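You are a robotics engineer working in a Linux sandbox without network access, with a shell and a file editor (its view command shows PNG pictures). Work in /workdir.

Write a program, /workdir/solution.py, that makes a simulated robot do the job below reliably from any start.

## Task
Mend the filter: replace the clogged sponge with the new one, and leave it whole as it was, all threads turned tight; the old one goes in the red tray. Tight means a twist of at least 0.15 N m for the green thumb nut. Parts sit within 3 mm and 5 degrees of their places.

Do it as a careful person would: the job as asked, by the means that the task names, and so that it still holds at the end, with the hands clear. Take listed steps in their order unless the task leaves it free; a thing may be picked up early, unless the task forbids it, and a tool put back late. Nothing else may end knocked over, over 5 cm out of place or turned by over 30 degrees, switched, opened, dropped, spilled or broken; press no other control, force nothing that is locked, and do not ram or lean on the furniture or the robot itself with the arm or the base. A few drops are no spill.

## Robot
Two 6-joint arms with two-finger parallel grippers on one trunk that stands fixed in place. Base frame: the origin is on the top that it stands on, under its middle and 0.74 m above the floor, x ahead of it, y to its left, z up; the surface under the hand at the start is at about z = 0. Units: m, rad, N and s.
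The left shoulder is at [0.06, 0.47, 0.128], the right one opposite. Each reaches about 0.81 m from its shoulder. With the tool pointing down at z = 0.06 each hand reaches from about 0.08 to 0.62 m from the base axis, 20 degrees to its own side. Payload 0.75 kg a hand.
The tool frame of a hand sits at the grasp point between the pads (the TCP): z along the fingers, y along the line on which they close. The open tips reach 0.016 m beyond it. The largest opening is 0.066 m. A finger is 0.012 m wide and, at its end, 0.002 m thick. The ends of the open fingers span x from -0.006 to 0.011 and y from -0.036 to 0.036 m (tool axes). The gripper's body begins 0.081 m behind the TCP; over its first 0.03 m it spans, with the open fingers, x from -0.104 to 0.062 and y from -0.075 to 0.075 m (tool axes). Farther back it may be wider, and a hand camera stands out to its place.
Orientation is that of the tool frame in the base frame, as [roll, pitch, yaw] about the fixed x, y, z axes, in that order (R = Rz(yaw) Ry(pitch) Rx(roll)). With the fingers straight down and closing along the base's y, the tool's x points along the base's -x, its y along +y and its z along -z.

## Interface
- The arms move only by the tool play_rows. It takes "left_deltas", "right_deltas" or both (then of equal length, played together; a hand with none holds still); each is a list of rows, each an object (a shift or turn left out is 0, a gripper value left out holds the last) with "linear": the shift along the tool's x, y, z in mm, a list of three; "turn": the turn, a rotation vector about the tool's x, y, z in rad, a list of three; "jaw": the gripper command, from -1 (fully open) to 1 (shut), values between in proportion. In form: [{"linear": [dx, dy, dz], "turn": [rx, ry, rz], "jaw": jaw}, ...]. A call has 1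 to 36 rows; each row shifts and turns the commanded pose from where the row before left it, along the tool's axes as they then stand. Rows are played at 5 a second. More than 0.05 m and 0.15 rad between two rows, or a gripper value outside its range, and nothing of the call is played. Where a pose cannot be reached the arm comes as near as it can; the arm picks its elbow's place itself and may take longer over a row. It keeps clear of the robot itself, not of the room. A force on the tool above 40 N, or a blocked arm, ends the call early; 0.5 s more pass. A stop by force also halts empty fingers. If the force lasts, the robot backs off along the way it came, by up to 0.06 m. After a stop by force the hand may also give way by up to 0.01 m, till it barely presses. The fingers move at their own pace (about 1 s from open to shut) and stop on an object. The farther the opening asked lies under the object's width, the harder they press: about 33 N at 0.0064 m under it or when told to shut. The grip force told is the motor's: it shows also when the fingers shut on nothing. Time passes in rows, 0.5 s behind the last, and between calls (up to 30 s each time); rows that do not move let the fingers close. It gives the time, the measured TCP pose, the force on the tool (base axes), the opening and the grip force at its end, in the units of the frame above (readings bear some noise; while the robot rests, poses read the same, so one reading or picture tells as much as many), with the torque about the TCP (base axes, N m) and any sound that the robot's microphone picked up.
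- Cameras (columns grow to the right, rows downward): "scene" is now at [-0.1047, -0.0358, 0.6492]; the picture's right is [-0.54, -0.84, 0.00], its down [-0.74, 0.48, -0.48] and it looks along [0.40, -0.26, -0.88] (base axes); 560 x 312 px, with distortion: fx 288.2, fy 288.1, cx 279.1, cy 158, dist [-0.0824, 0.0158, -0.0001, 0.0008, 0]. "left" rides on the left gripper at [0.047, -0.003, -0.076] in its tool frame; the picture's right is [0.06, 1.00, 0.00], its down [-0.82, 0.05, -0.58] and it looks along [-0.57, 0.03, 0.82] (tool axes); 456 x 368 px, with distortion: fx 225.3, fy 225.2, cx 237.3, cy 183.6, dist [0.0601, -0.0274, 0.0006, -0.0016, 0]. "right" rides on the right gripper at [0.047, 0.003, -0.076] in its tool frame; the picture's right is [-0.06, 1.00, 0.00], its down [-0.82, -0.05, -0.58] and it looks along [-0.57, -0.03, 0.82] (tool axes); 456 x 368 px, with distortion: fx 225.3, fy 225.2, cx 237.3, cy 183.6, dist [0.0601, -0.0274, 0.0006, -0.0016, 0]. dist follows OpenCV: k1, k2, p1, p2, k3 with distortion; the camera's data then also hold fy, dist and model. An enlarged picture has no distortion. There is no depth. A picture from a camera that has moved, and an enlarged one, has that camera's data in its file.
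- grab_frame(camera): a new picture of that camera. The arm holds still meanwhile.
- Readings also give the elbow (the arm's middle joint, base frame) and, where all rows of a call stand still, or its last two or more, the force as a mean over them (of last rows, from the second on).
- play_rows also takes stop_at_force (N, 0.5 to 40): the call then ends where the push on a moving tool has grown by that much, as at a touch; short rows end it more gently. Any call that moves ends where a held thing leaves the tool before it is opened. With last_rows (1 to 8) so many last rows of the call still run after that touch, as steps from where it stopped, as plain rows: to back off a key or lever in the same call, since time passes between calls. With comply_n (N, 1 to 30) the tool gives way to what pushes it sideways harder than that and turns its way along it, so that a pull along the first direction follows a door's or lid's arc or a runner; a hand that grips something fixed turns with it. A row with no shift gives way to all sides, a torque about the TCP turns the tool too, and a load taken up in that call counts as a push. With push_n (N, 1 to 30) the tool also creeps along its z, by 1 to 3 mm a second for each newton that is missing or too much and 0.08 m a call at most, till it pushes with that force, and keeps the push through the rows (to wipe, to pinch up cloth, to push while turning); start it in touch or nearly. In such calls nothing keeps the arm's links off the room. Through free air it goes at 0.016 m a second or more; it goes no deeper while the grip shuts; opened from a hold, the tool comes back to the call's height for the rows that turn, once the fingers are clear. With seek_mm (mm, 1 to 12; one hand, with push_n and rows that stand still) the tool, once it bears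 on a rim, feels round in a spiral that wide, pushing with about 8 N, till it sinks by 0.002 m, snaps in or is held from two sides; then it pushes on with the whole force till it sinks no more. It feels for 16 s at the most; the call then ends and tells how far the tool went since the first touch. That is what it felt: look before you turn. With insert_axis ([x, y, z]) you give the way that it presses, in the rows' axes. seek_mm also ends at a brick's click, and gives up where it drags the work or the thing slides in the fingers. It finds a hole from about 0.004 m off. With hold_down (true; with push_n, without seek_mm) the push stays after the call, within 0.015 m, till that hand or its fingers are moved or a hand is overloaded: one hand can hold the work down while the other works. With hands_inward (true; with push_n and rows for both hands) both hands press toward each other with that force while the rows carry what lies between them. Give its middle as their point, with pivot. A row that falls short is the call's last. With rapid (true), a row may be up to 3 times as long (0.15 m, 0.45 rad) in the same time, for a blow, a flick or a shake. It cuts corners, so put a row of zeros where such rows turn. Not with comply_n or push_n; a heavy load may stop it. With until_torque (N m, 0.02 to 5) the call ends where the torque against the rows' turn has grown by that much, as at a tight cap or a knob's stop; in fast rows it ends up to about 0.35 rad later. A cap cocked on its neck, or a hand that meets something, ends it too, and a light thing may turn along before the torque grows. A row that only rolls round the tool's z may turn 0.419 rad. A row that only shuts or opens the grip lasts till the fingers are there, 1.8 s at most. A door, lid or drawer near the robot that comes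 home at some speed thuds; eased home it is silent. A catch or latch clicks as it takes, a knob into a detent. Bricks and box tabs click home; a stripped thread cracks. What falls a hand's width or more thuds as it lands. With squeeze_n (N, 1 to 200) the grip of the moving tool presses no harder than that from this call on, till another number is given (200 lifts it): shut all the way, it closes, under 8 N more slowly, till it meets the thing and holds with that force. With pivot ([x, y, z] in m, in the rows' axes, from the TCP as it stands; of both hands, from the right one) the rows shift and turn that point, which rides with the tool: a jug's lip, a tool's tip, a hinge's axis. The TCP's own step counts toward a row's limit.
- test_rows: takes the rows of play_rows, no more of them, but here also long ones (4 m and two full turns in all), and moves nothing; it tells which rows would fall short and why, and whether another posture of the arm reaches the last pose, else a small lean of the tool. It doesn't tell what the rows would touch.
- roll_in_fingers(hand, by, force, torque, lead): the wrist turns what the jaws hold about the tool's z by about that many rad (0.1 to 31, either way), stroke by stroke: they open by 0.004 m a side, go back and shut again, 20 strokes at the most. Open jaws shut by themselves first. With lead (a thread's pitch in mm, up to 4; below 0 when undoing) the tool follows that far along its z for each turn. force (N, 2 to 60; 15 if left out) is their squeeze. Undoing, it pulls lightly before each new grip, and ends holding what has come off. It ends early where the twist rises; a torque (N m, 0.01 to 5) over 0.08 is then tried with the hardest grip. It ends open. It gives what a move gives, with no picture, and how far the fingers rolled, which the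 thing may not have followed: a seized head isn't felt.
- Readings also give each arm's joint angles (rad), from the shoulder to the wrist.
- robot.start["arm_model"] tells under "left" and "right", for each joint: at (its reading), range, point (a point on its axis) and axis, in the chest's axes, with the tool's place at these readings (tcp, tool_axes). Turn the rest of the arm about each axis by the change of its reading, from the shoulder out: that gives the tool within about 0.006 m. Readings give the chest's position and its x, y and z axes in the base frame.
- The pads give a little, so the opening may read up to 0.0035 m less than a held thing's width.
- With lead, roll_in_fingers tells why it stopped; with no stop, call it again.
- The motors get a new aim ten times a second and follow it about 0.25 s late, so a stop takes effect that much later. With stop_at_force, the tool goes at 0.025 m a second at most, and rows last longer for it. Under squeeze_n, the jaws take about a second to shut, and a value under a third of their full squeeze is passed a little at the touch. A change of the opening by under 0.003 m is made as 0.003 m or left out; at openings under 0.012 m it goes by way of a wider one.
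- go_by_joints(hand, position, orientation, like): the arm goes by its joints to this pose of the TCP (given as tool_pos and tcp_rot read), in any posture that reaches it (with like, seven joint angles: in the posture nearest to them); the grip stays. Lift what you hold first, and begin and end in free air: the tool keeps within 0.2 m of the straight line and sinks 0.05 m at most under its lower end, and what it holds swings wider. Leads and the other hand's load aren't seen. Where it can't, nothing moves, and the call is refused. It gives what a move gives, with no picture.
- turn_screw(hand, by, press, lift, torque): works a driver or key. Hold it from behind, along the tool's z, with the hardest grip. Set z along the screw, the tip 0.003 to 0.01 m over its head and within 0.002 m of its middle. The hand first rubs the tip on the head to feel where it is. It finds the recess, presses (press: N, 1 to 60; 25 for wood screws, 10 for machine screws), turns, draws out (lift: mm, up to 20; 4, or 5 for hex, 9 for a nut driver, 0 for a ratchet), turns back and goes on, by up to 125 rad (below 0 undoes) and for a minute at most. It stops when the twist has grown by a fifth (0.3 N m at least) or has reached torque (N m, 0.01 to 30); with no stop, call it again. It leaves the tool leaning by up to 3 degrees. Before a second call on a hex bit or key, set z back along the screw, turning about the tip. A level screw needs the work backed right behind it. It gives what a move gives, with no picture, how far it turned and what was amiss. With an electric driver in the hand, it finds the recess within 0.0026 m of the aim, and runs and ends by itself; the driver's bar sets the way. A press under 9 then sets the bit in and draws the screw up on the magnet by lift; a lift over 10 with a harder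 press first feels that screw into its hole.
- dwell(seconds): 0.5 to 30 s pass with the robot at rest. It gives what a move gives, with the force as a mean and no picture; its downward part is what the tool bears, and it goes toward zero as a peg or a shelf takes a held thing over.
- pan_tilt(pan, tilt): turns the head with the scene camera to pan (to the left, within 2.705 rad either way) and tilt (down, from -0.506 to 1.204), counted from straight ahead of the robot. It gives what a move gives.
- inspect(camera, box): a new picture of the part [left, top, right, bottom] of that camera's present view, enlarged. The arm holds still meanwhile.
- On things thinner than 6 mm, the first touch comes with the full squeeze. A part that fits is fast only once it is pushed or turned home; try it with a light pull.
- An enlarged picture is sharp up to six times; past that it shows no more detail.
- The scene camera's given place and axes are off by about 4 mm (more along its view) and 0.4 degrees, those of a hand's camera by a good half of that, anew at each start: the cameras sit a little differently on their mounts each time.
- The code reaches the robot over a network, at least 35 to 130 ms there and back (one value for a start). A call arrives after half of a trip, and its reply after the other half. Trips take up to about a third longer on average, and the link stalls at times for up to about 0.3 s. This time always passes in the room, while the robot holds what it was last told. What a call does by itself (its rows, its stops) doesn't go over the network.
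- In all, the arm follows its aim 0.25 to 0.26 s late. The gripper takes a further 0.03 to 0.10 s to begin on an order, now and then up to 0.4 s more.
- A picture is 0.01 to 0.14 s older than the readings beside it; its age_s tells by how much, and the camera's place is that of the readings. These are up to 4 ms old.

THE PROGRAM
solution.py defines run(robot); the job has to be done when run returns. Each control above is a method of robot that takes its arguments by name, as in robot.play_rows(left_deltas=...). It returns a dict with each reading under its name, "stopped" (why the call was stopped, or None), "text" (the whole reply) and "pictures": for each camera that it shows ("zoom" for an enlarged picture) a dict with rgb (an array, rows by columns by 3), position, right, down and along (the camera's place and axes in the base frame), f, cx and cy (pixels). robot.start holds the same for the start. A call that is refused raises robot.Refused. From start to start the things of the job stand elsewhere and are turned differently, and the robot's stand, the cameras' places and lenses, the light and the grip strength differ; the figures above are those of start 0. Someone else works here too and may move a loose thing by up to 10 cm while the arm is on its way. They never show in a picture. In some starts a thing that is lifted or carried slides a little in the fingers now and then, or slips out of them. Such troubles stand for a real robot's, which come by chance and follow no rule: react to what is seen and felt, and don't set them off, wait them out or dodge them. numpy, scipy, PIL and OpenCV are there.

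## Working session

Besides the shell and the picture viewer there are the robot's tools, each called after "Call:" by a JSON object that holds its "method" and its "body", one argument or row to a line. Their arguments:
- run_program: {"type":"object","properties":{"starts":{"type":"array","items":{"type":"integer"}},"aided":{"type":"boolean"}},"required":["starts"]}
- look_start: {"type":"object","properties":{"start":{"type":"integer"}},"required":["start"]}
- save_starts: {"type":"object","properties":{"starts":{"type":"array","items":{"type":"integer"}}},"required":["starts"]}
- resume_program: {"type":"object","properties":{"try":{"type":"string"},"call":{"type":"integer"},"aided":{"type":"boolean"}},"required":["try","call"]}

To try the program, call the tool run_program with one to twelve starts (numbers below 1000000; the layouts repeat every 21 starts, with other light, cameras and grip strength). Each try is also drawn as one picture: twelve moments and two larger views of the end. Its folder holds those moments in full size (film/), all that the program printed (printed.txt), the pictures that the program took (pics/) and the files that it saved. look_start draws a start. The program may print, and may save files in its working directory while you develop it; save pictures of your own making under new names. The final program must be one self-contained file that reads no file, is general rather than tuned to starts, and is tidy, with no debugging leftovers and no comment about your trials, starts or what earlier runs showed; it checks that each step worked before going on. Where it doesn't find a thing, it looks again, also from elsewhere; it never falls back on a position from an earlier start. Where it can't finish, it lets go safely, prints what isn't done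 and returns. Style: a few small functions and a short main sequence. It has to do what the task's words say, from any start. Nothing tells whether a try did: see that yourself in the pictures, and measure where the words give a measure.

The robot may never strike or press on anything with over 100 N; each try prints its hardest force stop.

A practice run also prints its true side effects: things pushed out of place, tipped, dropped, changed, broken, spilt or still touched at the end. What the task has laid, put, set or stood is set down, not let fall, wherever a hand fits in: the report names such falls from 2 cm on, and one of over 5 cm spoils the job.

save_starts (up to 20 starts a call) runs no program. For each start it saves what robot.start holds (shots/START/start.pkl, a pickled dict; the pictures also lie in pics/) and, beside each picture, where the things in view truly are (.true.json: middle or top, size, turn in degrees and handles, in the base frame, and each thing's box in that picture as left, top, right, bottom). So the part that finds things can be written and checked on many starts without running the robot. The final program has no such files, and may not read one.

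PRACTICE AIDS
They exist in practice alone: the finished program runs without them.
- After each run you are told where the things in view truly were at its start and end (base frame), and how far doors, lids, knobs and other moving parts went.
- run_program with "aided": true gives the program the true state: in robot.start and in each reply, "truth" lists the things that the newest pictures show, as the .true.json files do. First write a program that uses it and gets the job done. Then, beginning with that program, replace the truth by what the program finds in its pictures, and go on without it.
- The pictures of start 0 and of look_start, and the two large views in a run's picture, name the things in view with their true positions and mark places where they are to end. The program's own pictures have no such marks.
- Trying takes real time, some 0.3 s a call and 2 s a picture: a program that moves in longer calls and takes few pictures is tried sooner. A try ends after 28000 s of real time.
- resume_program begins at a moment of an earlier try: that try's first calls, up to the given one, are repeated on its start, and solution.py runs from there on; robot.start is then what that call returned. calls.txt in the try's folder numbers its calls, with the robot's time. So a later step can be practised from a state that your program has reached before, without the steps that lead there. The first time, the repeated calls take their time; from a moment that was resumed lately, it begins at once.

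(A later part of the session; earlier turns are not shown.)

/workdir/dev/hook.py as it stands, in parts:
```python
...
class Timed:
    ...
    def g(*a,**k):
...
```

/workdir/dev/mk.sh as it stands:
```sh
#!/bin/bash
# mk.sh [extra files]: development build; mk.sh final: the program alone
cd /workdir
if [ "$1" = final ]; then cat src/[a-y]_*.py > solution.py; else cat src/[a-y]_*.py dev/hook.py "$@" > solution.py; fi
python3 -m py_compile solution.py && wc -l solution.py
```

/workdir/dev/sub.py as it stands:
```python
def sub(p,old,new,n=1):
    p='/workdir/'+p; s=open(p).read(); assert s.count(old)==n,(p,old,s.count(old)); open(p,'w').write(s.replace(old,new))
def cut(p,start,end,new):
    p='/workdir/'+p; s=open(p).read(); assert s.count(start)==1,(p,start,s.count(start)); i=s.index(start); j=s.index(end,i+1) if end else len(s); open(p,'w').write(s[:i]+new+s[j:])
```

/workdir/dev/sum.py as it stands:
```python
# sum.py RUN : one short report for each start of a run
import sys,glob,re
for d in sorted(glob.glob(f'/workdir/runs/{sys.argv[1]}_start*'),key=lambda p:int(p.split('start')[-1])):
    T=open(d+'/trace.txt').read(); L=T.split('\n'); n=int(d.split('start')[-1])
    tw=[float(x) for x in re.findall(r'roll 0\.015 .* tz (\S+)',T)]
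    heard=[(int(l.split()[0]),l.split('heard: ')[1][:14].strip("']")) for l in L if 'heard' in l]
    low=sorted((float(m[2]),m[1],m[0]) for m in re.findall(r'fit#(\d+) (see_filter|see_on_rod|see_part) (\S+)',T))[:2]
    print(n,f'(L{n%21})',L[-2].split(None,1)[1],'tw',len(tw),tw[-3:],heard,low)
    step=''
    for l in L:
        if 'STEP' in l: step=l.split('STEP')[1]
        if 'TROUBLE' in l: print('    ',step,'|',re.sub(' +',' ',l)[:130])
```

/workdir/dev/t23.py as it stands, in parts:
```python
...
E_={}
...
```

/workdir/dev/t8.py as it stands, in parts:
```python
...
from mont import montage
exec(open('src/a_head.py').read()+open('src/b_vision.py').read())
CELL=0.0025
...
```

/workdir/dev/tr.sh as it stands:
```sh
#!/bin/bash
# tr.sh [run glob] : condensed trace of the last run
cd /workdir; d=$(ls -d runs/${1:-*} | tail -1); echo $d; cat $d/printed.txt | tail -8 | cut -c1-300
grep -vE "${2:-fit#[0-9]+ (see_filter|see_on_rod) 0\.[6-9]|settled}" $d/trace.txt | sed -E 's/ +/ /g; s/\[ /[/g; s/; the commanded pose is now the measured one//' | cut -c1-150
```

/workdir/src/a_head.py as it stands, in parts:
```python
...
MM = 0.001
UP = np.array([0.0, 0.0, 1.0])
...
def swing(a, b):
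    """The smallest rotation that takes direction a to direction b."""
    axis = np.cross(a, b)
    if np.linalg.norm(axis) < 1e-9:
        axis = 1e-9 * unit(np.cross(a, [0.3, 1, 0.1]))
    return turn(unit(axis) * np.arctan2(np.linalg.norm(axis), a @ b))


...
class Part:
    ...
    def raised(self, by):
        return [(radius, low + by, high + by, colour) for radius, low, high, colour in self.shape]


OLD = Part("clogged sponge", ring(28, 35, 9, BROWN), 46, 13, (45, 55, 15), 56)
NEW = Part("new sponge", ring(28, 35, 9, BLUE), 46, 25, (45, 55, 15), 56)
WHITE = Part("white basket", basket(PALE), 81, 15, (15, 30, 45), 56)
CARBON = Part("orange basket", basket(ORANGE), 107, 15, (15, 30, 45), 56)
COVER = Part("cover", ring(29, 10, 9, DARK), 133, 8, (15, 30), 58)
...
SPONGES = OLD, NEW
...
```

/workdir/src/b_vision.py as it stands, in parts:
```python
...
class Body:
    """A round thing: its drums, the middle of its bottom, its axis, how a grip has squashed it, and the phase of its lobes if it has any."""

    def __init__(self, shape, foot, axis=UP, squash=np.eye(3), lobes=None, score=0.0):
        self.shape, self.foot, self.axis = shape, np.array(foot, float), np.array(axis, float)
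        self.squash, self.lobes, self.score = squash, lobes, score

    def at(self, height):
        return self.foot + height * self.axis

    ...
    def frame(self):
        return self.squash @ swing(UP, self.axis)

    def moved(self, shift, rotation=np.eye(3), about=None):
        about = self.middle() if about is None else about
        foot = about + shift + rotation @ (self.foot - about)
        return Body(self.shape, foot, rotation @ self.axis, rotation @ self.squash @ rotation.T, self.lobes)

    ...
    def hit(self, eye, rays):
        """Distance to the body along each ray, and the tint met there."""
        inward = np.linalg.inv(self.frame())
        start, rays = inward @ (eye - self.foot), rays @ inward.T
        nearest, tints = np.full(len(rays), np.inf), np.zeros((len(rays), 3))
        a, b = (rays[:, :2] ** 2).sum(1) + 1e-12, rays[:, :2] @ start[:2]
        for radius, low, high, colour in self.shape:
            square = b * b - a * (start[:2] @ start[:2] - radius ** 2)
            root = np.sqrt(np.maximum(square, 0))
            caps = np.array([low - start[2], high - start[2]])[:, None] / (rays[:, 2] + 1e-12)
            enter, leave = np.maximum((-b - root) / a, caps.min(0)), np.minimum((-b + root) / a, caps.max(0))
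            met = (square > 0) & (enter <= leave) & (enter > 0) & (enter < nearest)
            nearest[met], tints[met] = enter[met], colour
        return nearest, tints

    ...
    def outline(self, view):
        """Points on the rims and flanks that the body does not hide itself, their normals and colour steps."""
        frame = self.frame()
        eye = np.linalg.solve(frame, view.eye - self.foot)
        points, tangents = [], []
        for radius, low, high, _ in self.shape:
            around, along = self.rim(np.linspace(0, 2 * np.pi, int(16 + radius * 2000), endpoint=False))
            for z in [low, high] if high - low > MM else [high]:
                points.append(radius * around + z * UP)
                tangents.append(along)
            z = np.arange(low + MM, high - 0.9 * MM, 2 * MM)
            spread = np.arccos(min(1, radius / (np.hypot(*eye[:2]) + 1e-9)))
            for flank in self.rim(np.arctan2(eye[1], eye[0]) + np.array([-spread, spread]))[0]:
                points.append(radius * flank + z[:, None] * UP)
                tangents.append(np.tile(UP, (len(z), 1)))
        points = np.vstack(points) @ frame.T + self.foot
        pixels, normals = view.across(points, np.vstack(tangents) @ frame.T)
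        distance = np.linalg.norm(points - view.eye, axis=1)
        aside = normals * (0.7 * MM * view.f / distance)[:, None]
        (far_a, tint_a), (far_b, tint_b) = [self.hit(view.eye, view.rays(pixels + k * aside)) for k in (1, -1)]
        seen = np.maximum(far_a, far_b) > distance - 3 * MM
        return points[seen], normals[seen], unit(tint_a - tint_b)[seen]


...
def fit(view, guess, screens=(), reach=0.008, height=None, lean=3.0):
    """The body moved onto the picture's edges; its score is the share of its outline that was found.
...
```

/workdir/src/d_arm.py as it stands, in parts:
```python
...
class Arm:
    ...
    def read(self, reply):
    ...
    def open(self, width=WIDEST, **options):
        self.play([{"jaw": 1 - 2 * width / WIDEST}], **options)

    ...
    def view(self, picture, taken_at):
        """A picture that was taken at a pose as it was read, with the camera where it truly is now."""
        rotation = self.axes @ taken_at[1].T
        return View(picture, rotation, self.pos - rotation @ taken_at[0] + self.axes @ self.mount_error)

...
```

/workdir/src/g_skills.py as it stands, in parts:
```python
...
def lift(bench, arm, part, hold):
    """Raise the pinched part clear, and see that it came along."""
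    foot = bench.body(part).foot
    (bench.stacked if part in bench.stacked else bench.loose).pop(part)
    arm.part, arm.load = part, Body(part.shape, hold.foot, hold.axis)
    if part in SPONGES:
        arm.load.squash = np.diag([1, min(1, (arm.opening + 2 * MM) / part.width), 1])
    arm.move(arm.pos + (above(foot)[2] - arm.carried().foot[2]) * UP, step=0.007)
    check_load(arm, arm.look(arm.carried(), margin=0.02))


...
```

View /tmp/o.png

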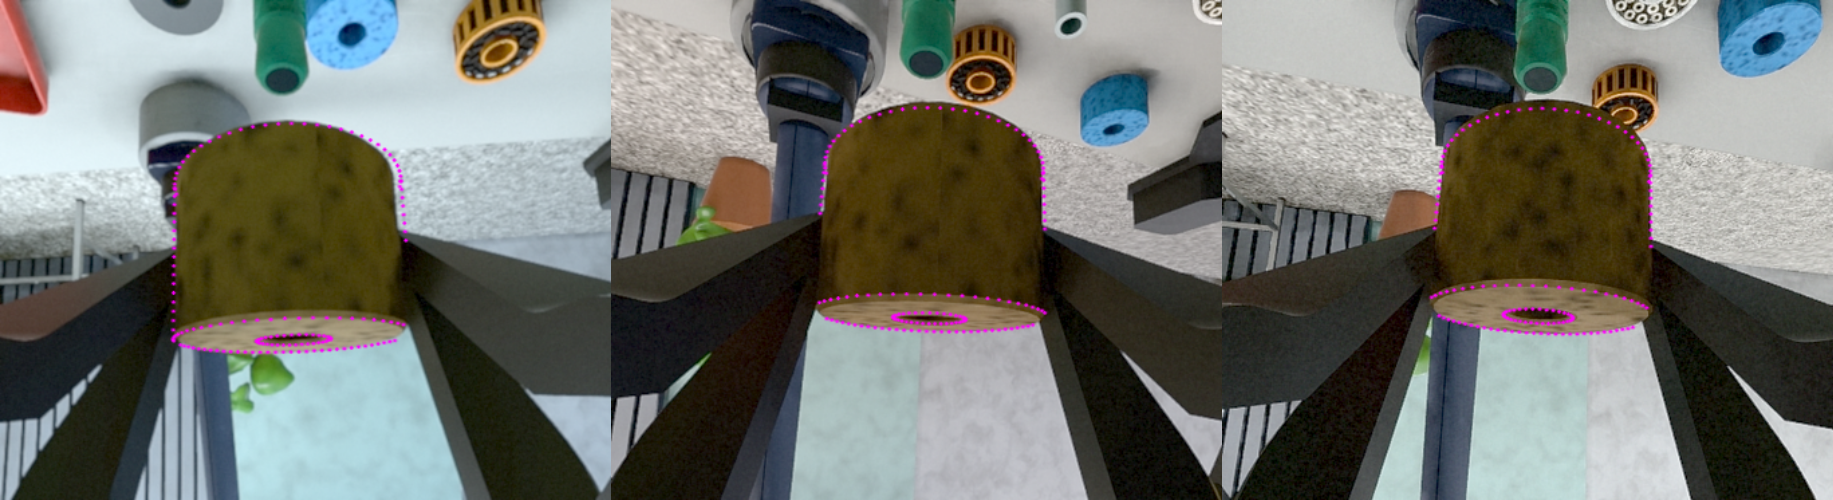

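```bash
cd /workdir; cp -r src /tmp/src_before_squash; python3 - <<'E'
exec(open('/workdir/dev/sub.py').read())
p='src/b_vision.py'
sub(p,'its axis, how a grip has squashed it, and the phase','its axis, and the phase')
sub(p,'axis=UP, squash=np.eye(3), lobes=None','axis=UP, lobes=None')
sub(p,'self.squash, self.lobes, self.score = squash, lobes, score','self.lobes, self.score = lobes, score')
sub(p,'return self.squash @ swing(UP, self.axis)','return swing(UP, self.axis)')
sub(p,'rotation @ self.axis, rotation @ self.squash @ rotation.T, self.lobes)','rotation @ self.axis, self.lobes)')
sub(p,'''        inward = np.linalg.inv(self.frame())
        start, rays = inward @ (eye - self.foot), rays @ inward.T
''','''        frame = self.frame()
        start, rays = (eye - self.foot) @ frame, rays @ frame
''')
sub(p,'eye = np.linalg.solve(frame, view.eye - self.foot)','eye = (view.eye - self.foot) @ frame')
sub('src/a_head.py','''for radius, low, high, colour in self.shape]


OLD''','''for radius, low, high, colour in self.shape]

    def squeezed(self, width):
        return [(radius * min(1, width / self.width), *rest) for radius, *rest in self.shape]


OLD''')
sub('src/g_skills.py','''    arm.part, arm.load = part, Body(part.shape, hold.foot, hold.axis)
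    if part in SPONGES:
        arm.load.squash = np.diag([1, min(1, (arm.opening + 2 * MM) / part.width), 1])
''','''    arm.part, arm.load = part, Body(part.squeezed(arm.opening) if part in SPONGES else part.shape, hold.foot, hold.axis)
''')
E
grep -n squash src/*.py dev/hook.py
cat > dev/t26.py <<'E'
__name__='x'
exec(open('/workdir/dev/t23.py').read())
for dy in (0,0.5,1):
    out=[]
    for name,k,i,j,ts,tp,R in cases:
        (v,g,scr,b,kw),stand=E_[name,i]
        s=fit(v,Body(NEW.squeezed(scr[0].opening+dy*MM),g.foot,g.axis),scr,**kw)
        out.append(np.r_[k,R@((s.at(0.0175)-stand.at(0.17))[:2]*1000-(tp-ts)[:2]),s.score])
    out=np.array(out)
    for k in (0,1):
        o=out[out[:,0]==k][:,1:]; print(dy,k,o.mean(0),o.std(0),o.min(0),o.max(0))
E
python3 dev/t26.py
```

```text
40
0 0 [-0.19  0.01  0.8 ] [1.82 0.35 0.06] [-6.48 -0.44  0.63] [1.96 0.99 0.91]
0 1 [-0.03  0.01  0.8 ] [1.01 0.4  0.05] [-1.93 -0.73  0.72] [2.05 0.76 0.91]
0.5 0 [ 0.29 -0.01  0.82] [1.84 0.36 0.06] [-6.11 -0.46  0.7 ] [2.46 0.95 0.93]
0.5 1 [0.48 0.   0.81] [1.02 0.39 0.05] [-1.47 -0.75  0.73] [2.59 0.7  0.92]
1 0 [ 0.9  -0.02  0.82] [1.85 0.39 0.05] [-5.59 -0.51  0.74] [3.01 0.99 0.93]
1 1 [1.08 0.   0.81] [1.   0.41 0.05] [-0.91 -0.73  0.73] [3.16 0.79 0.92]
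```

```bash
cd /workdir; dev/mk.sh
```

```text
1564 solution.py
```

Call:
{"method": "run_program", "body": {
  "starts": [42,43,44,46,48,50,51,54,55,56],
  "aided": false
}}

```text
start 42: the program ran to its end; ended at 998 s after 615 calls; force stops 0; side effects: none; picture: runs/042_start42/film.png
truly, at the start (base frame, m): filter stand middle [0.117, -0.283, 0.086], turned -38.0 degrees; green gravel basket middle [0.117, -0.283, 0.033], turned -38.0 degrees; new sponge middle [0.217, -0.265, 0.018], turned -81.0 degrees; white ring basket middle [0.117, -0.283, 0.094], turned -38.0 degrees; orange carbon basket middle [0.117, -0.283, 0.12], turned -38.0 degrees; filter cover middle [0.117, -0.283, 0.138], turned -38.0 degrees; green thumb nut middle [0.117, -0.283, 0.15], turned -38.0 degrees; outlet pipe middle [0.117, -0.283, 0.186], turned -38.0 degrees; clogged sponge middle [0.117, -0.283, 0.063], turned -38.0 degrees; tower scrap top [0.202, 0.089, 0.004], turned -117.0 degrees; leaflet middle [0.413, -0.356, 0.133], turned -99.0 degrees
truly, at the end (base frame, m): filter stand middle [0.108, -0.292, 0.086], turned -54.0 degrees; green gravel basket middle [0.108, -0.292, 0.033], turned -53.0 degrees; new sponge middle [0.108, -0.292, 0.063], turned -13.0 degrees; white ring basket middle [0.108, -0.292, 0.094], turned -45.0 degrees; orange carbon basket middle [0.108, -0.292, 0.12], turned -54.0 degrees; filter cover middle [0.107, -0.292, 0.138], turned -56.0 degrees; green thumb nut middle [0.108, -0.292, 0.15], turned -158.0 degrees; outlet pipe middle [0.108, -0.292, 0.186], turned -67.0 degrees; clogged sponge middle [0.198, 0.089, 0.022], turned 127.0 degrees; tower scrap top [0.202, 0.089, 0.004], turned -117.0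 degrees; leaflet middle [0.413, -0.356, 0.133], turned -99.0 degrees
Mishap: the right arm was stopped in row 9 (right hand): the held thing left the tool; the commanded pose is now the measured one.

start 43: the program ran to its end; ended at 1043 s after 651 calls; force stops 0; side effects: none; picture: runs/042_start43/film.png
truly, at the start (base frame, m): filter stand middle [0.251, -0.09, 0.086], turned -162.0 degrees; green gravel basket middle [0.251, -0.09, 0.033], turned -162.0 degrees; new sponge middle [0.116, -0.13, 0.018], turned -115.0 degrees; white ring basket middle [0.251, -0.09, 0.094], turned -162.0 degrees; orange carbon basket middle [0.251, -0.09, 0.12], turned -162.0 degrees; filter cover middle [0.251, -0.09, 0.138], turned -162.0 degrees; green thumb nut middle [0.251, -0.09, 0.15], turned -162.0 degrees; outlet pipe middle [0.251, -0.09, 0.186], turned -162.0 degrees; clogged sponge middle [0.251, -0.09, 0.063], turned -162.0 degrees; tower scrap top [0.137, 0.149, 0.004], turned -110.0 degrees; leaflet middle [0.422, -0.455, 0.133], turned -101.0 degrees; red tray middle [0.137, 0.149, 0.015], turned -110.0 degrees
truly, at the end (base frame, m): filter stand middle [0.246, -0.109, 0.086], turned -172.0 degrees; green gravel basket middle [0.247, -0.109, 0.033], turned -173.0 degrees; new sponge middle [0.247, -0.108, 0.063], turned 13.0 degrees; white ring basket middle [0.247, -0.108, 0.094], turned -169.0 degrees; orange carbon basket middle [0.247, -0.108, 0.12], turned -176.0 degrees; filter cover middle [0.247, -0.109, 0.138], turned -163.0 degrees; green thumb nut middle [0.246, -0.109, 0.15], turned 62.0 degrees; outlet pipe middle [0.246, -0.109, 0.186], turned -172.0 degrees; clogged sponge middle [0.135, 0.153,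 0.022], turned 170.0 degrees; tower scrap top [0.137, 0.149, 0.004], turned -110.0 degrees; leaflet middle [0.422, -0.455, 0.133], turned -101.0 degrees
Mishap: the new sponge is not seen in the fingers.
Mishap: the new sponge is not seen where it was.

start 44: the program ran to its end; ended at 1066 s after 675 calls; force stops 0; side effects: none; picture: runs/042_start44/film.png
truly, at the start (base frame, m): filter stand middle [0.166, -0.035, 0.086], turned -129.0 degrees; green gravel basket middle [0.166, -0.035, 0.033], turned -129.0 degrees; new sponge middle [0.009, -0.261, 0.018], turned -104.0 degrees; white ring basket middle [0.166, -0.035, 0.094], turned -129.0 degrees; orange carbon basket middle [0.166, -0.035, 0.12], turned -129.0 degrees; filter cover middle [0.166, -0.035, 0.138], turned -129.0 degrees; green thumb nut middle [0.166, -0.035, 0.15], turned -129.0 degrees; outlet pipe middle [0.166, -0.035, 0.186], turned -129.0 degrees; clogged sponge middle [0.166, -0.035, 0.063], turned -129.0 degrees; tower scrap top [0.062, 0.264, 0.004], turned -95.0 degrees; leaflet middle [0.384, -0.415, 0.133], turned -71.0 degrees; red tray middle [0.062, 0.264, 0.015], turned -95.0 degrees
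truly, at the end (base frame, m): filter stand middle [0.164, -0.057, 0.086], turned -144.0 degrees; green gravel basket middle [0.163, -0.057, 0.033], turned -143.0 degrees; new sponge middle [0.163, -0.057, 0.063], turned 84.0 degrees; white ring basket middle [0.163, -0.057, 0.094], turned -135.0 degrees; orange carbon basket middle [0.163, -0.057, 0.12], turned -151.0 degrees; filter cover middle [0.163, -0.056, 0.138], turned -38.0 degrees; green thumb nut middle [0.164, -0.057, 0.15], turned 104.0 degrees; outlet pipe middle [0.164, -0.057, 0.186], turned 171.0 degrees; clogged sponge middle [0.071, 0.268, 0.022], turned -147.0 degrees; tower scrap top [0.062, 0.264, 0.004], turned -95.0 degrees; leaflet middle [0.384, -0.415, 0.133], turned -71.0 degrees

start 46: the program ran to its end; ended at 1028 s after 641 calls; force stops 0; side effects: none; picture: runs/042_start46/film.png
truly, at the start (base frame, m): filter stand middle [0.131, -0.053, 0.086], turned -6.0 degrees; green gravel basket middle [0.131, -0.053, 0.033], turned -6.0 degrees; new sponge middle [0.187, -0.129, 0.018], turned -57.0 degrees; white ring basket middle [0.131, -0.053, 0.094], turned -6.0 degrees; orange carbon basket middle [0.131, -0.053, 0.12], turned -6.0 degrees; filter cover middle [0.131, -0.053, 0.138], turned -6.0 degrees; green thumb nut middle [0.131, -0.053, 0.15], turned -6.0 degrees; outlet pipe middle [0.131, -0.053, 0.186], turned -6.0 degrees; clogged sponge middle [0.131, -0.053, 0.063], turned -6.0 degrees; tower scrap top [0.198, 0.239, 0.004], turned -107.0 degrees; leaflet middle [0.45, -0.353, 0.133], turned -88.0 degrees; red tray middle [0.198, 0.239, 0.015], turned -107.0 degrees
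truly, at the end (base frame, m): filter stand middle [0.128, -0.071, 0.086], turned -22.0 degrees; green gravel basket middle [0.128, -0.072, 0.033], turned -22.0 degrees; new sponge middle [0.129, -0.071, 0.063], turned -58.0 degrees; white ring basket middle [0.129, -0.071, 0.094], turned -26.0 degrees; orange carbon basket middle [0.128, -0.071, 0.12], turned 178.0 degrees; filter cover middle [0.128, -0.072, 0.138], turned -180.0 degrees; green thumb nut middle [0.128, -0.071, 0.15], turned -137.0 degrees; outlet pipe middle [0.128, -0.071, 0.186], turned 13.0 degrees; clogged sponge middle [0.188, 0.242, 0.022], turned 145.0 degrees; tower scrap top [0.198, 0.239, 0.004], turned -107.0 degrees; leaflet middle [0.45, -0.353, 0.133], turned -88.0 degrees; red tray middle [0.198, 0.239, 0.015], turned -107.0 degrees

start 48: the program ran to its end; ended at 1051 s after 647 calls; force stops 0; side effects: none; picture: runs/042_start48/film.png
truly, at the start (base frame, m): filter stand middle [0.285, -0.02, 0.086], turned -121.0 degrees; green gravel basket middle [0.285, -0.02, 0.033], turned -121.0 degrees; new sponge middle [0.211, -0.186, 0.018], turned -116.0 degrees; white ring basket middle [0.285, -0.02, 0.094], turned -121.0 degrees; orange carbon basket middle [0.285, -0.02, 0.12], turned -121.0 degrees; filter cover middle [0.285, -0.02, 0.138], turned -121.0 degrees; green thumb nut middle [0.285, -0.02, 0.15], turned -121.0 degrees; outlet pipe middle [0.285, -0.02, 0.186], turned -121.0 degrees; clogged sponge middle [0.285, -0.02, 0.063], turned -121.0 degrees; tower scrap top [0.131, 0.227, 0.004], turned -91.0 degrees; red tray middle [0.131, 0.227, 0.015], turned -91.0 degrees; leaflet middle [0.435, -0.409, 0.133], turned -72.0 degrees
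truly, at the end (base frame, m): filter stand middle [0.272, -0.033, 0.086], turned -137.0 degrees; green gravel basket middle [0.273, -0.034, 0.033], turned -139.0 degrees; new sponge middle [0.273, -0.032, 0.063], turned -114.0 degrees; white ring basket middle [0.272, -0.034, 0.094], turned -144.0 degrees; orange carbon basket middle [0.272, -0.034, 0.12], turned -152.0 degrees; filter cover middle [0.273, -0.034, 0.138], turned -123.0 degrees; green thumb nut middle [0.272, -0.033, 0.15], turned 166.0 degrees; outlet pipe middle [0.272, -0.033, 0.186], turned -111.0 degrees; clogged sponge middle [0.124, 0.226, 0.022], turned 25.0 degrees; tower scrap top [0.131, 0.227, 0.004], turned -91.0 degrees; leaflet middle [0.435, -0.409, 0.133], turned -72.0 degrees

start 50: the program ran to its end; ended at 993 s after 616 calls; force stops 0; side effects: none; picture: runs/042_start50/film.png
truly, at the start (base frame, m): filter stand middle [0.163, -0.169, 0.086], turned -77.0 degrees; green gravel basket middle [0.163, -0.169, 0.033], turned -77.0 degrees; new sponge middle [0.213, -0.338, 0.018], turned -83.0 degrees; white ring basket middle [0.163, -0.169, 0.094], turned -77.0 degrees; orange carbon basket middle [0.163, -0.169, 0.12], turned -77.0 degrees; filter cover middle [0.163, -0.169, 0.138], turned -77.0 degrees; green thumb nut middle [0.163, -0.169, 0.15], turned -77.0 degrees; outlet pipe middle [0.163, -0.169, 0.186], turned -77.0 degrees; clogged sponge middle [0.163, -0.169, 0.063], turned -77.0 degrees; tower scrap top [0.191, 0.183, 0.004], turned -107.0 degrees; leaflet middle [0.428, -0.386, 0.133], turned -90.0 degrees; red tray middle [0.191, 0.183, 0.015], turned -107.0 degrees
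truly, at the end (base frame, m): filter stand middle [0.166, -0.181, 0.086], turned -87.0 degrees; green gravel basket middle [0.166, -0.181, 0.033], turned -87.0 degrees; new sponge middle [0.167, -0.181, 0.063], turned 63.0 degrees; white ring basket middle [0.166, -0.182, 0.094], turned -82.0 degrees; orange carbon basket middle [0.167, -0.182, 0.12], turned -87.0 degrees; filter cover middle [0.167, -0.182, 0.138], turned -87.0 degrees; green thumb nut middle [0.166, -0.181, 0.15], turned 143.0 degrees; outlet pipe middle [0.166, -0.181, 0.186], turned -77.0 degrees; clogged sponge middle [0.183, 0.186, 0.022], turned 115.0 degrees; tower scrap top [0.191, 0.183, 0.004], turned -107.0 degrees; leaflet middle [0.428, -0.386, 0.133], turned -90.0 degrees
Mishap: the orange basket is not seen where it was.

start 51: the program ran to its end; ended at 1035 s after 650 calls; force stops 0; side effects: none; picture: runs/042_start51/film.png
truly, at the start (base frame, m): filter stand middle [0.283, -0.001, 0.086], turned -101.0 degrees; green gravel basket middle [0.283, -0.001, 0.033], turned -101.0 degrees; new sponge middle [0.118, -0.186, 0.018], turned -106.0 degrees; white ring basket middle [0.283, -0.001, 0.094], turned -101.0 degrees; orange carbon basket middle [0.283, -0.001, 0.12], turned -101.0 degrees; filter cover middle [0.283, -0.001, 0.138], turned -101.0 degrees; green thumb nut middle [0.283, -0.001, 0.15], turned -101.0 degrees; outlet pipe middle [0.283, -0.001, 0.186], turned -101.0 degrees; clogged sponge middle [0.283, -0.001, 0.063], turned -101.0 degrees; tower scrap top [0.233, 0.199, 0.004], turned -122.0 degrees; red tray middle [0.233, 0.199, 0.015], turned -122.0 degrees; leaflet middle [0.39, -0.322, 0.133], turned -90.0 degrees
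truly, at the end (base frame, m): filter stand middle [0.274, 0.002, 0.086], turned 121.0 degrees; green gravel basket middle [0.274, 0.002, 0.033], turned 121.0 degrees; new sponge middle [0.275, 0.001, 0.063], turned -148.0 degrees; white ring basket middle [0.274, 0.001, 0.094], turned 109.0 degrees; orange carbon basket middle [0.274, 0.003, 0.12], turned 100.0 degrees; filter cover middle [0.274, 0.003, 0.138], turned 159.0 degrees; green thumb nut middle [0.274, 0.002, 0.15], turned 91.0 degrees; outlet pipe middle [0.274, 0.002, 0.186], turned 137.0 degrees; clogged sponge middle [0.236, 0.204, 0.022], turned 94.0 degrees; tower scrap top [0.233, 0.199, 0.004], turned -122.0 degrees; leaflet middle [0.39, -0.322, 0.133], turned -90.0 degrees

start 54: the program ran to its end; ended at 1014 s after 615 calls; force stops 0; side effects: none; picture: runs/042_start54/film.png
truly, at the start (base frame, m): filter stand middle [0.071, -0.149, 0.086], turned -5.0 degrees; green gravel basket middle [0.071, -0.149, 0.033], turned -5.0 degrees; new sponge middle [0.161, -0.214, 0.018], turned -55.0 degrees; white ring basket middle [0.071, -0.149, 0.094], turned -5.0 degrees; orange carbon basket middle [0.071, -0.149, 0.12], turned -5.0 degrees; filter cover middle [0.071, -0.149, 0.138], turned -5.0 degrees; green thumb nut middle [0.071, -0.149, 0.15], turned -5.0 degrees; outlet pipe middle [0.071, -0.149, 0.186], turned -5.0 degrees; clogged sponge middle [0.071, -0.149, 0.063], turned -5.0 degrees; tower scrap top [0.179, 0.089, 0.004], turned -129.0 degrees; leaflet middle [0.408, -0.363, 0.133], turned -99.0 degrees
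truly, at the end (base frame, m): filter stand middle [0.069, -0.163, 0.086], turned -36.0 degrees; green gravel basket middle [0.07, -0.163, 0.033], turned -39.0 degrees; new sponge middle [0.069, -0.163, 0.063], turned -36.0 degrees; white ring basket middle [0.07, -0.162, 0.094], turned -19.0 degrees; orange carbon basket middle [0.07, -0.162, 0.12], turned -37.0 degrees; filter cover middle [0.069, -0.162, 0.138], turned -37.0 degrees; green thumb nut middle [0.069, -0.163, 0.15], turned -159.0 degrees; outlet pipe middle [0.069, -0.163, 0.186], turned 34.0 degrees; clogged sponge middle [0.183, 0.088, 0.022], turned -85.0 degrees; tower scrap top [0.179, 0.089, 0.004], turned -129.0 degrees; leaflet middle [0.408, -0.363, 0.133], turned -99.0 degrees

start 55: the program ran to its end; ended at 990 s after 630 calls; force stops 0; side effects: none; picture: runs/042_start55/film.png
truly, at the start (base frame, m): filter stand middle [0.179, -0.068, 0.086], turned -146.0 degrees; green gravel basket middle [0.179, -0.068, 0.033], turned -146.0 degrees; new sponge middle [0.035, -0.293, 0.018], turned -110.0 degrees; white ring basket middle [0.179, -0.068, 0.094], turned -146.0 degrees; orange carbon basket middle [0.179, -0.068, 0.12], turned -146.0 degrees; filter cover middle [0.179, -0.068, 0.138], turned -146.0 degrees; green thumb nut middle [0.179, -0.068, 0.15], turned -146.0 degrees; outlet pipe middle [0.179, -0.068, 0.186], turned -146.0 degrees; clogged sponge middle [0.179, -0.068, 0.063], turned -146.0 degrees; tower scrap top [0.173, 0.128, 0.004], turned -91.0 degrees; leaflet middle [0.479, -0.373, 0.133], turned -75.0 degrees
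truly, at the end (base frame, m): filter stand middle [0.173, -0.081, 0.086], turned -141.0 degrees; green gravel basket middle [0.173, -0.081, 0.033], turned -141.0 degrees; new sponge middle [0.173, -0.08, 0.063], turned 74.0 degrees; white ring basket middle [0.172, -0.081, 0.094], turned -139.0 degrees; orange carbon basket middle [0.172, -0.081, 0.12], turned -127.0 degrees; filter cover middle [0.172, -0.081, 0.138], turned -105.0 degrees; green thumb nut middle [0.173, -0.081, 0.15], turned 115.0 degrees; outlet pipe middle [0.173, -0.081, 0.186], turned -146.0 degrees; clogged sponge middle [0.171, 0.122, 0.022], turned -166.0 degrees; tower scrap top [0.173, 0.128, 0.004], turned -91.0 degrees; leaflet middle [0.479, -0.373, 0.133], turned -75.0 degrees

start 56: the program ran to its end; ended at 944 s after 584 calls; force stops 0; side effects: none; picture: runs/042_start56/film.png
truly, at the start (base frame, m): filter stand middle [0.06, -0.238, 0.086], turned -24.0 degrees; green gravel basket middle [0.06, -0.238, 0.033], turned -24.0 degrees; new sponge middle [0.151, -0.243, 0.018], turned -82.0 degrees; white ring basket middle [0.06, -0.238, 0.094], turned -24.0 degrees; orange carbon basket middle [0.06, -0.238, 0.12], turned -24.0 degrees; filter cover middle [0.06, -0.238, 0.138], turned -24.0 degrees; green thumb nut middle [0.06, -0.238, 0.15], turned -24.0 degrees; outlet pipe middle [0.06, -0.238, 0.186], turned -24.0 degrees; clogged sponge middle [0.06, -0.238, 0.063], turned -24.0 degrees; tower scrap top [0.252, 0.116, 0.004], turned -129.0 degrees; leaflet middle [0.356, -0.422, 0.133], turned -73.0 degrees
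truly, at the end (base frame, m): filter stand middle [0.055, -0.242, 0.086], turned -30.0 degrees; green gravel basket middle [0.055, -0.242, 0.033], turned -30.0 degrees; new sponge middle [0.054, -0.242, 0.063], turned -147.0 degrees; white ring basket middle [0.055, -0.242, 0.094], turned -28.0 degrees; orange carbon basket middle [0.055, -0.242, 0.12], turned -23.0 degrees; filter cover middle [0.055, -0.242, 0.138], turned -27.0 degrees; green thumb nut middle [0.055, -0.242, 0.15], turned -158.0 degrees; outlet pipe middle [0.055, -0.242, 0.186], turned -15.0 degrees; clogged sponge middle [0.256, 0.118, 0.022], turned 155.0 degrees; tower scrap top [0.252, 0.116, 0.004], turned -129.0 degrees; leaflet middle [0.356, -0.422, 0.133], turned -73.0 degrees
```

```bash
cd /workdir; python3 dev/sum.py 042; for s in 42; do dev/tr.sh 042_start$s | grep -B14 -A26 TROUBLE | head -70; done
```

```text
42 (L0) END t=998/1406 tw 16 [0.3, 0.32, 0.32] [(73, 'pop'), (603, 'snap')] [(0.59, 'see_filter', '61'), (0.61, 'see_filter', '112')]
      3 orange basket aside |  267 !!TROUBLE lift the right arm was stopped in row 9 (right hand): the held thing left the tool; the commanded pose is now the m
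43 (L1) END t=1043/1379 tw 13 [0.26, 0.34, 0.32] [(64, 'pop'), (640, 'snap')] [(0.2, 'see_on_rod', '150'), (0.62, 'see_filter', '87')]
      6 new sponge rod |  316 !!TROUBLE lift the new sponge is not seen in the fingers
      6 new sponge rod |  330 !!TROUBLE see_part the new sponge is not seen where it was
44 (L2) END t=1066/1452 tw 12 [0.28, 0.32, 0.31] [(79, 'pop'), (661, 'snap')] [(0.59, 'see_filter', '67'), (0.6, 'see_filter', '206')]
46 (L4) END t=1028/1452 tw 19 [0.29, 0.31, 0.33] [(64, 'pop'), (631, 'snap')] [(0.56, 'see_filter', '251'), (0.59, 'see_filter', '57')]
48 (L6) END t=1051/1417 tw 11 [0.29, 0.31, 0.31] [(62, 'pop'), (635, 'snap')] [(0.55, 'see_filter', '96'), (0.58, 'see_filter', '49')]
50 (L8) END t=993/1342 tw 14 [0.3, 0.35, 0.32] [(66, 'pop'), (604, 'snap')] [(0.22, 'see_on_rod', '163'), (0.56, 'see_filter', '200')]
      8 orange basket rod |  367 !!TROUBLE see_part the orange basket is not seen where it was
51 (L9) END t=1035/1469 tw 9 [0.27, 0.43, 0.53] [(60, 'pop'), (633, 'snap')] [(0.61, 'see_filter', '79'), (0.62, 'see_filter', '126')]
54 (L12) END t=1014/1373 tw 14 [0.3, 0.31, 0.31] [(61, 'pop'), (602, 'snap')] [(0.56, 'see_filter', '276'), (0.58, 'see_filter', '115')]
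55 (L13) END t=990/1437 tw 17 [0.3, 0.34, 0.34] [(78, 'pop'), (610, 'snap')] [(0.56, 'see_filter', '128'), (0.56, 'see_filter', '158')]
56 (L14) END t=944/1338 tw 13 [0.27, 0.33, 0.32] [(60, 'pop'), (572, 'snap')] [(0.59, 'see_filter', '110'), (0.6, 'see_filter', '116')]
 248 lift right cover t=413/689
 250 fit#130 best_fit 0.84 moved [0.4 0.3 -0.1] lean [-0.1 -0.1] foot [117.3 -285.9 205.9]
 250 load [4.1 -0.3 17.9] [-14.7 -0. ] 0.0551 22.3
 250 set_down right [155. -160. 0.] 1.92 t=416/693
 252 fit#131 best_fit 0.90 moved [0. 0.7 0.5] lean [-0.3 -0. ] foot [155.5 -161.1 67.9]
 252 load [3.4 -0.6 17.6] [-14.8 0.1] 0.0551 21.6
 255 lowered [0.1 0.6 0.4] pos [155.1 -160.9 18.3] F [1.2 -1.4 13.3] tz 0.11
 257 bear 6 pos [154.9 -160.3 18.2] F [-0.6 -0.4 4.5] tz -0.1
 260 fit#132 best_fit 0.81 moved [0.4 0.6 0.3] lean [0. -0.3] foot [155.4 -159.3 0.3]
 260 ==== STEP 3 orange basket aside
 260 take orange basket t=431/705
 266 pinch 0.0534 21.5 pos [116.8 -286.8 134.1] F [-0.6 -1.9 0.5] tz 0.03
 266 lift right orange basket t=440/711
 267 >> [105.5 -284.7 190.5] [-0.1, 0.1, 0.5] 0.0048 0.0 17 ['row 9: the held thing left the tool']
 267 !!TROUBLE lift the right arm was stopped in row 9 (right hand): the held thing left the tool
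 267 regroup orange basket t=443/714
 274 fit#137 search 0.58 moved [-0.5 -3.9 0.2] lean [-0.4 0.8] foot [117.7 -290.3 0.3]
 274 fit#138 search 0.58 moved [-0.5 -4. 0.1] lean [-0.4 0.7] foot [117.7 -290.3 0.1]
 274 find_part orange basket t=453/725
 277 fit#139 search 0.16 moved [-1.4 5. -0.6] lean [-0. 0.] foot [186.1 120. -0.6]
 277 fit#140 search 0.23 moved [7.7 29.4 -0.1] lean [-0.1 0.1] foot [195.2 144.4 -0.1]
 277 fit#141 search 0.35 moved [10.9 22.8 0.2] lean [57.2 -0. ] foot [175.6 137.8 29.2]
 277 fit#142 search 0.32 moved [9.8 27.7 0.8] lean [53.6 20.1] foot [176. 134.8 28.2]
 277 fit#143 search 0.30 moved [5.9 16.4 -0.3] lean [42.7 38.2] foot [176.4 116.2 27.4]
 277 fit#144 search 0.34 moved [-6.6 3.7 -0.1] lean [26.7 50.7] foot [170.3 98.5 28. ]
 277 fit#145 search 0.30 moved [-3.3 10.6 -0.6] lean [8.9 56.6] foot [180.6 103.1 27.3]
 277 fit#146 search 0.30 moved [-1. 35.7 0. ] lean [-8.3 56.7] foot [189.8 128.2 28.4]
 277 fit#147 search 0.31 moved [-4.3 33.5 0.3] lean [-27.6 50.2] foot [194.2 128.6 28.9]
 277 fit#148 search 0.46 moved [-30.4 1.8 -0.6] lean [-44.9 35.6] foot [174.9 102.7 28.3]
 277 fit#149 search 0.36 moved [-5.4 29.8 -0.4] lean [-53.2 21.2] foot [203.3 136.4 27.9]
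 277 fit#150 search 0.26 moved [-12.9 22.8 -0.1] lean [-57.3 -1. ] foot [197.4 138.2 28.6]
 277 fit#151 search 0.20 moved [-10.2 23. -0.1] lean [-53.6 -20.3] foot [198.6 146. 27.6]
 277 fit#152 search 0.20 moved [-1.5 20.5 -0.7] lean [-42.4 -38.5] foot [202.8 150.8 27.1]
 277 fit#153 search 0.21 moved [1.5 18.9 -1. ] lean [-29.7 -49. ] foot [200.8 153.4 26.9]
 277 fit#154 search 0.21 moved [3.1 19. -1. ] lean [-9.7 -56.5] foot [194.4 156.4 26.9]
 277 fit#155 search 0.31 moved [-5.6 23.4 0.3] lean [10.6 -56.3] foot [177.7 160.8 28. ]
 277 fit#156 search 0.30 moved [-9.3 23.6 0.6] lean [29. -49.4] foot [166.7 158.3 28.3]
 277 fit#157 search 0.41 moved [3.5 21. 0.1] lean [45.8 -34.4] foot [172.8 149.7 27.3]
 277 fit#158 search 0.37 moved [4.1 22.1 1. ] lean [53.9 -19.4] foot [170.2 144.8 28.4]
 278 fit#159 search 0.22 moved [-5.3 -12.5 -0.4] lean [-0.1 -0.1] foot [154.8 57.5 -0.4]
 278 fit#160 search 0.22 moved [-5.4 -12.6 -0.1] lean [-0.1 -0.1] foot [154.6 57.5 -0.1]
```

```bash
cd /workdir; dev/tr.sh 042_start43 | awk '/STEP 6/,/STEP 7/' | head -60; dev/tr.sh 042_start51 "fit#|settled" | awk '/STEP 1 /,/STEP 2 /' | head -70
```

```text
 307 ==== STEP 6 new sponge rod
 307 take new sponge t=536/777
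 309 fit#133 best_fit 0.98 moved [-0.4 -5.7 -1.5] lean [-0.3 0.2] foot [116.4 -133.6 -1.5]
 311 fit#134 best_fit 0.90 moved [-0.3 0.2 -1.5] lean [-0.4 0.2] foot [116.3 -133.5 -1.5]
 313 >> [110. -136.5 31. ] [-0.4, 1.2, -2.2] 0.0492 1.6 1 ['row 1: the held thing left the tool']
 314 pinch 0.0514 1.5 pos [111.9 -136.7 32.7] F [-0.8 0.7 -0.2] tz -0.08
 314 lift right new sponge t=552/787
 316 fit#135 best_fit 0.32 moved [2.1 3.9 4.3] lean [7.4 0.7] foot [114.4 -132.7 69.8]
 316 fit#136 best_fit 0.20 moved [1.2 -2.5 -4.1] lean [2.3 0.9] foot [115.7 -139.2 53.2]
 316 fit#137 best_fit 0.34 moved [2.6 -6.5 1.8] lean [-1.4 -0.6] foot [118.9 -142.5 75.1]
 316 fit#138 best_fit 0.26 moved [-1.3 -4.6 -2. ] lean [0.2 -1.4] foot [114.2 -140.3 47.2]
 316 load [20.2 0. 27.7] [-40.5 -0. ] 0.051 0.0
 316 !!TROUBLE lift the new sponge is not seen in the fingers
 316 regroup new sponge t=555/790
 321 fit#139 search 0.68 moved [3.3 -2. -5.2] lean [0. -0.3] foot [250.8 -91.5 -5.2]
 321 fit#140 search 0.69 moved [3.4 -2. -5.2] lean [0. -0.3] foot [250.8 -91.5 -5.2]
 321 set_down right [380. -55. 0.] 1.4 t=565/799
 324 fit#141 best_fit 0.28 moved [-0.3 -1.7 7.5] lean [2. 2.2] foot [375.6 -60.6 70.4]
 324 fit#142 best_fit 0.05 moved [-1.5 -0.1 6.2] lean [2.8 1.8] foot [374. -58.9 61.1]
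 324 fit#143 best_fit 0.40 moved [-7.2 3.1 0.7] lean [1.9 3.4] foot [368.8 -56.3 71.6]
 324 fit#144 best_fit 0.04 moved [-9.5 0.8 5.7] lean [2.1 5.1] foot [366.3 -59.6 52.7]
 324 load [20.2 0. 27.7] [-40.5 -0. ] 0.051 0.0
 327 lowered [1.2 -0.2 -2.2] pos [380.2 -60.3 31.7] F [0.7 -0.2 2.5] tz 0.1
 330 fit#145 best_fit 0.00 moved [-10. 1.5 0.4] lean [-0. -0.] foot [370. -53.5 0.4]
 330 !!TROUBLE see_part the new sponge is not seen where it was
 330 regroup new sponge t=584/809
 337 fit#146 search 0.68 moved [3.3 -2. -5.1] lean [0. -0.3] foot [250.7 -91.5 -5.1]
 337 fit#147 search 0.69 moved [3.3 -2. -5.1] lean [0. -0.3] foot [250.7 -91.5 -5.1]
 337 find_part new sponge t=596/819
 340 fit#148 search 0.99 moved [-0.1 -0.1 -5.1] lean [-0.3 0.2] foot [117.5 -130.1 -5.1]
 340 fit#149 search 0.99 moved [-0.2 -0.1 -4.9] lean [-0.4 0.2] foot [117.5 -130.1 -4.9]
 341 fit#150 see_on_rod 0.20 moved [-0.2 0.3 -0.9] lean [-0.4 -1.1] foot [250.8 -91.2 66.1]
 341 take new sponge t=600/823
 343 fit#151 best_fit 1.00 moved [-1.2 -5.4 -1.7] lean [-0.3 0.2] foot [116.3 -135.6 -1.7]
 345 fit#152 best_fit 0.87 moved [-0.3 -0.3 -1.2] lean [-0.4 0.3] foot [116.2 -136. -1.2]
 348 >> [109.9 -139.5 30.6] [-1.3, -0.1, -0.3] 0.048 3.1 1 ['row 1: the held thing left the tool']
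 349 pinch 0.0508 1.7 pos [112. -139.4 32.6] F [-0.3 -0.6 0.4] tz 0.06
 349 lift right new sponge t=618/833
 351 fit#153 best_fit 0.79 moved [0. -0.8 0.7] lean [-2. -0.8] foot [116.5 -139.6 67.2]
 351 load [19.2 -1. 27.6] [-38.9 0.6] 0.0508 0.9
 351 slip_on right [250.8 -92. 46. ] 2.97 t=621/836
 354 fit#154 best_fit 0.75 moved [-1.4 -1. -0.5] lean [-0.5 -0.2] foot [249.1 -92. 210.6]
 354 load [18.7 0.4 28.7] [-39. 0.3] 0.0508 1.3
 358 fit#157 best_fit 0.75 moved [0.3 0.3 0.4] lean [0.2 -0.1] foot [249.1 -94.3 192.5]
 358 load [18.6 -0. 28.3] [-38.9 0.3] 0.0508 0.5
 364 lowered [-0.5 -0.8 -0.2] pos [255.9 -95.8 71.3] F [0.9 -0.7 3. ] tz 0.1
 367 seat 43.8
 369 ==== STEP 7 white basket rod
 78 ==== STEP 1 thumb nut aside
 78 take thumb nut t=195/275
 78 unscrew left t=195/275
 86 seat 143.2
 88 seat 143.1
 90 pinch 0.0347 33.5 pos [279.9 -2.7 161.6] F [1.6 -5.2 2.1] tz 0.02
 93 bear 16 pos [279.8 -2.6 161.5] F [4.6 -10.3 14.2] tz -0.02
 94 roll -0.700 True q 1.977 pos [279.9 -1. 161.9] F [-3.3 6.6 3.2] tz -0.02
 95 roll -4.677 True q -2.689 pos [279. -1.7 162.6] F [0.5 -3.7 9.4] tz -0.07
 97 bear 0 pos [279. -1.7 162.8] F [-4.3 6.8 -0.4] tz 0.05
 100 seat 144.3
 102 seat 144.4
 107 pinch 0.0338 32.9 pos [279.6 -1.3 162.6] F [-1.3 1.7 -0.4] tz 0.01
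 110 bear 20 pos [279.7 -1.3 162.3] F [5. -10.5 19.3] tz -0.01
 111 roll -0.700 True q 2.012 pos [279.9 -0.8 162.5] F [0.3 -1.9 15.1] tz -0.02
 112 roll -4.712 True q -2.699 pos [279.1 -1.3 163.1] F [4.4 -6.1 18.4] tz -0.03
 114 bear 0 pos [279.2 -1.3 163.3] F [-0.9 0.7 -1.2] tz -0.03
 117 seat 145.6
 119 seat 145.8
 121 pinch 0.0345 32.5 pos [279.8 -0.8 161. ] F [4.3 -10.8 8.4] tz 0.0
 121 bear 6 pos [279.8 -0.8 161. ] F [4.3 -10.8 8.4] tz 0.0
 122 roll -5.400 True q -2.693 pos [279.5 -0.3 162. ] F [-2.1 4. 0.8] tz -0.01
 122 bear 0 pos [279.5 -0.3 162. ] F [-2.1 4. 0.8] tz -0.01
 125 seat 146.0
 127 seat 145.9
 135 pinch 0.0347 33.0 pos [280.2 0.9 163.2] F [3.8 -9.1 9.5] tz -0.03
 137 bear 6 pos [279.9 1.4 163. ] F [1.8 -6. 8. ] tz 0.02
 138 roll -5.407 True q -2.690 pos [279.4 1.1 164.2] F [3.7 -7.2 11.6] tz -0.05
 141 bear 0 pos [279.5 1.3 164.3] F [-1.4 2.9 0.7] tz 0.07
 144 seat 147.2
 146 seat 147.3
 154 pinch 0.034 32.8 pos [279.3 1.8 163.7] F [2.1 -2.4 1.9] tz -0.06
 161 bear 6 pos [279.3 1.7 163.5] F [-2.3 3.8 4.4] tz 0.05
 162 roll -5.401 True q -2.687 pos [279.2 1.8 164.8] F [0.3 -1.5 9.9] tz -0.05
 163 bear 0 pos [279.2 1.9 164.9] F [0.5 -1.3 0.9] tz -0.06
 166 seat 148.5
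 168 seat 148.6
 171 pinch 0.0343 33.2 pos [280.1 1.2 163. ] F [1.3 -1.2 0. ] tz 0.01
 174 bear 6 pos [280.2 1.2 162.8] F [1. -2.2 5.3] tz -0.01
 175 roll -5.402 True q -2.685 pos [279.5 0.6 164.1] F [1.6 -4.9 6.1] tz -0.03
 178 bear 0 pos [279.2 1.5 164.6] F [-3.9 6.7 0.1] tz -0.02
 181 seat 149.7
 183 seat 149.8
 189 pinch 0.0347 32.8 pos [279.7 2.6 161.5] F [-2.5 3.7 -0.7] tz -0.03
 199 bear 6 pos [279.8 2.8 161.5] F [-1.4 4.1 0.8] tz -0.04
 200 roll -5.396 True q -2.680 pos [278.6 2.5 162.8] F [-4. 7.7 0.2] tz -0.03
 200 bear 0 pos [278.6 2.5 162.8] F [-4. 7.7 0.2] tz -0.03
 203 seat 151.0
 205 seat 151.0
 211 pinch 0.0343 33.0 pos [279.2 2.9 161.6] F [-0.8 2.2 -0.2] tz 0.01
 214 bear 6 pos [279.2 3.1 161.5] F [0.7 -2.5 6.3] tz -0.04
 215 roll -5.394 True q -2.695 pos [278.6 3.3 162.6] F [-0.1 3.4 0.8] tz -0.01
 215 bear 0 pos [278.6 3.3 162.6] F [-0.1 3.4 0.8] tz -0.01
 218 seat 151.4
 220 seat 152.5
 226 pinch 0.0338 32.9 pos [279.7 2.2 162.2] F [4.4 -9.6 6. ] tz 0.02
 226 bear 6 pos [279.7 2.2 162.2] F [4.4 -9.6 6. ] tz 0.02
 227 roll -5.396 True q -2.685 pos [278.5 2.1 163.1] F [-0.8 2.2 0.3] tz -0.02
 227 bear 0 pos [278.5 2.1 163.1] F [-0.8 2.2 0.3] tz -0.02
 230 seat 151.8
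 232 seat 152.2
 237 pinch 0.0343 32.7 pos [279.3 3.1 162.8] F [2.5 -4.6 2. ] tz -0.02
 239 bear 6 pos [279.3 3.3 162.3] F [-1.3 3.8 3.5] tz -0.01
 240 roll -5.392 True q -2.686 pos [278.2 2.7 162.2] F [3.2 -8.7 12.9] tz -0.04
 241 bear 0 pos [278.4 2.7 162.3] F [-0.3 -0.6 -1.1] tz -0.01
 252 pinch 0.0345 33.3 pos [279.1 2.1 170. ] F [4.7 -7.3 5.2] tz -0.02
 252 ease_off left thumb nut t=427/719
 254 lift left thumb nut t=429/724
 256 load [0.5 0.4 19. ] [-0.4 0.1] 0.0345 32.9
 256 set_down left [155. 50. 0.] 4.89 t=432/728
```

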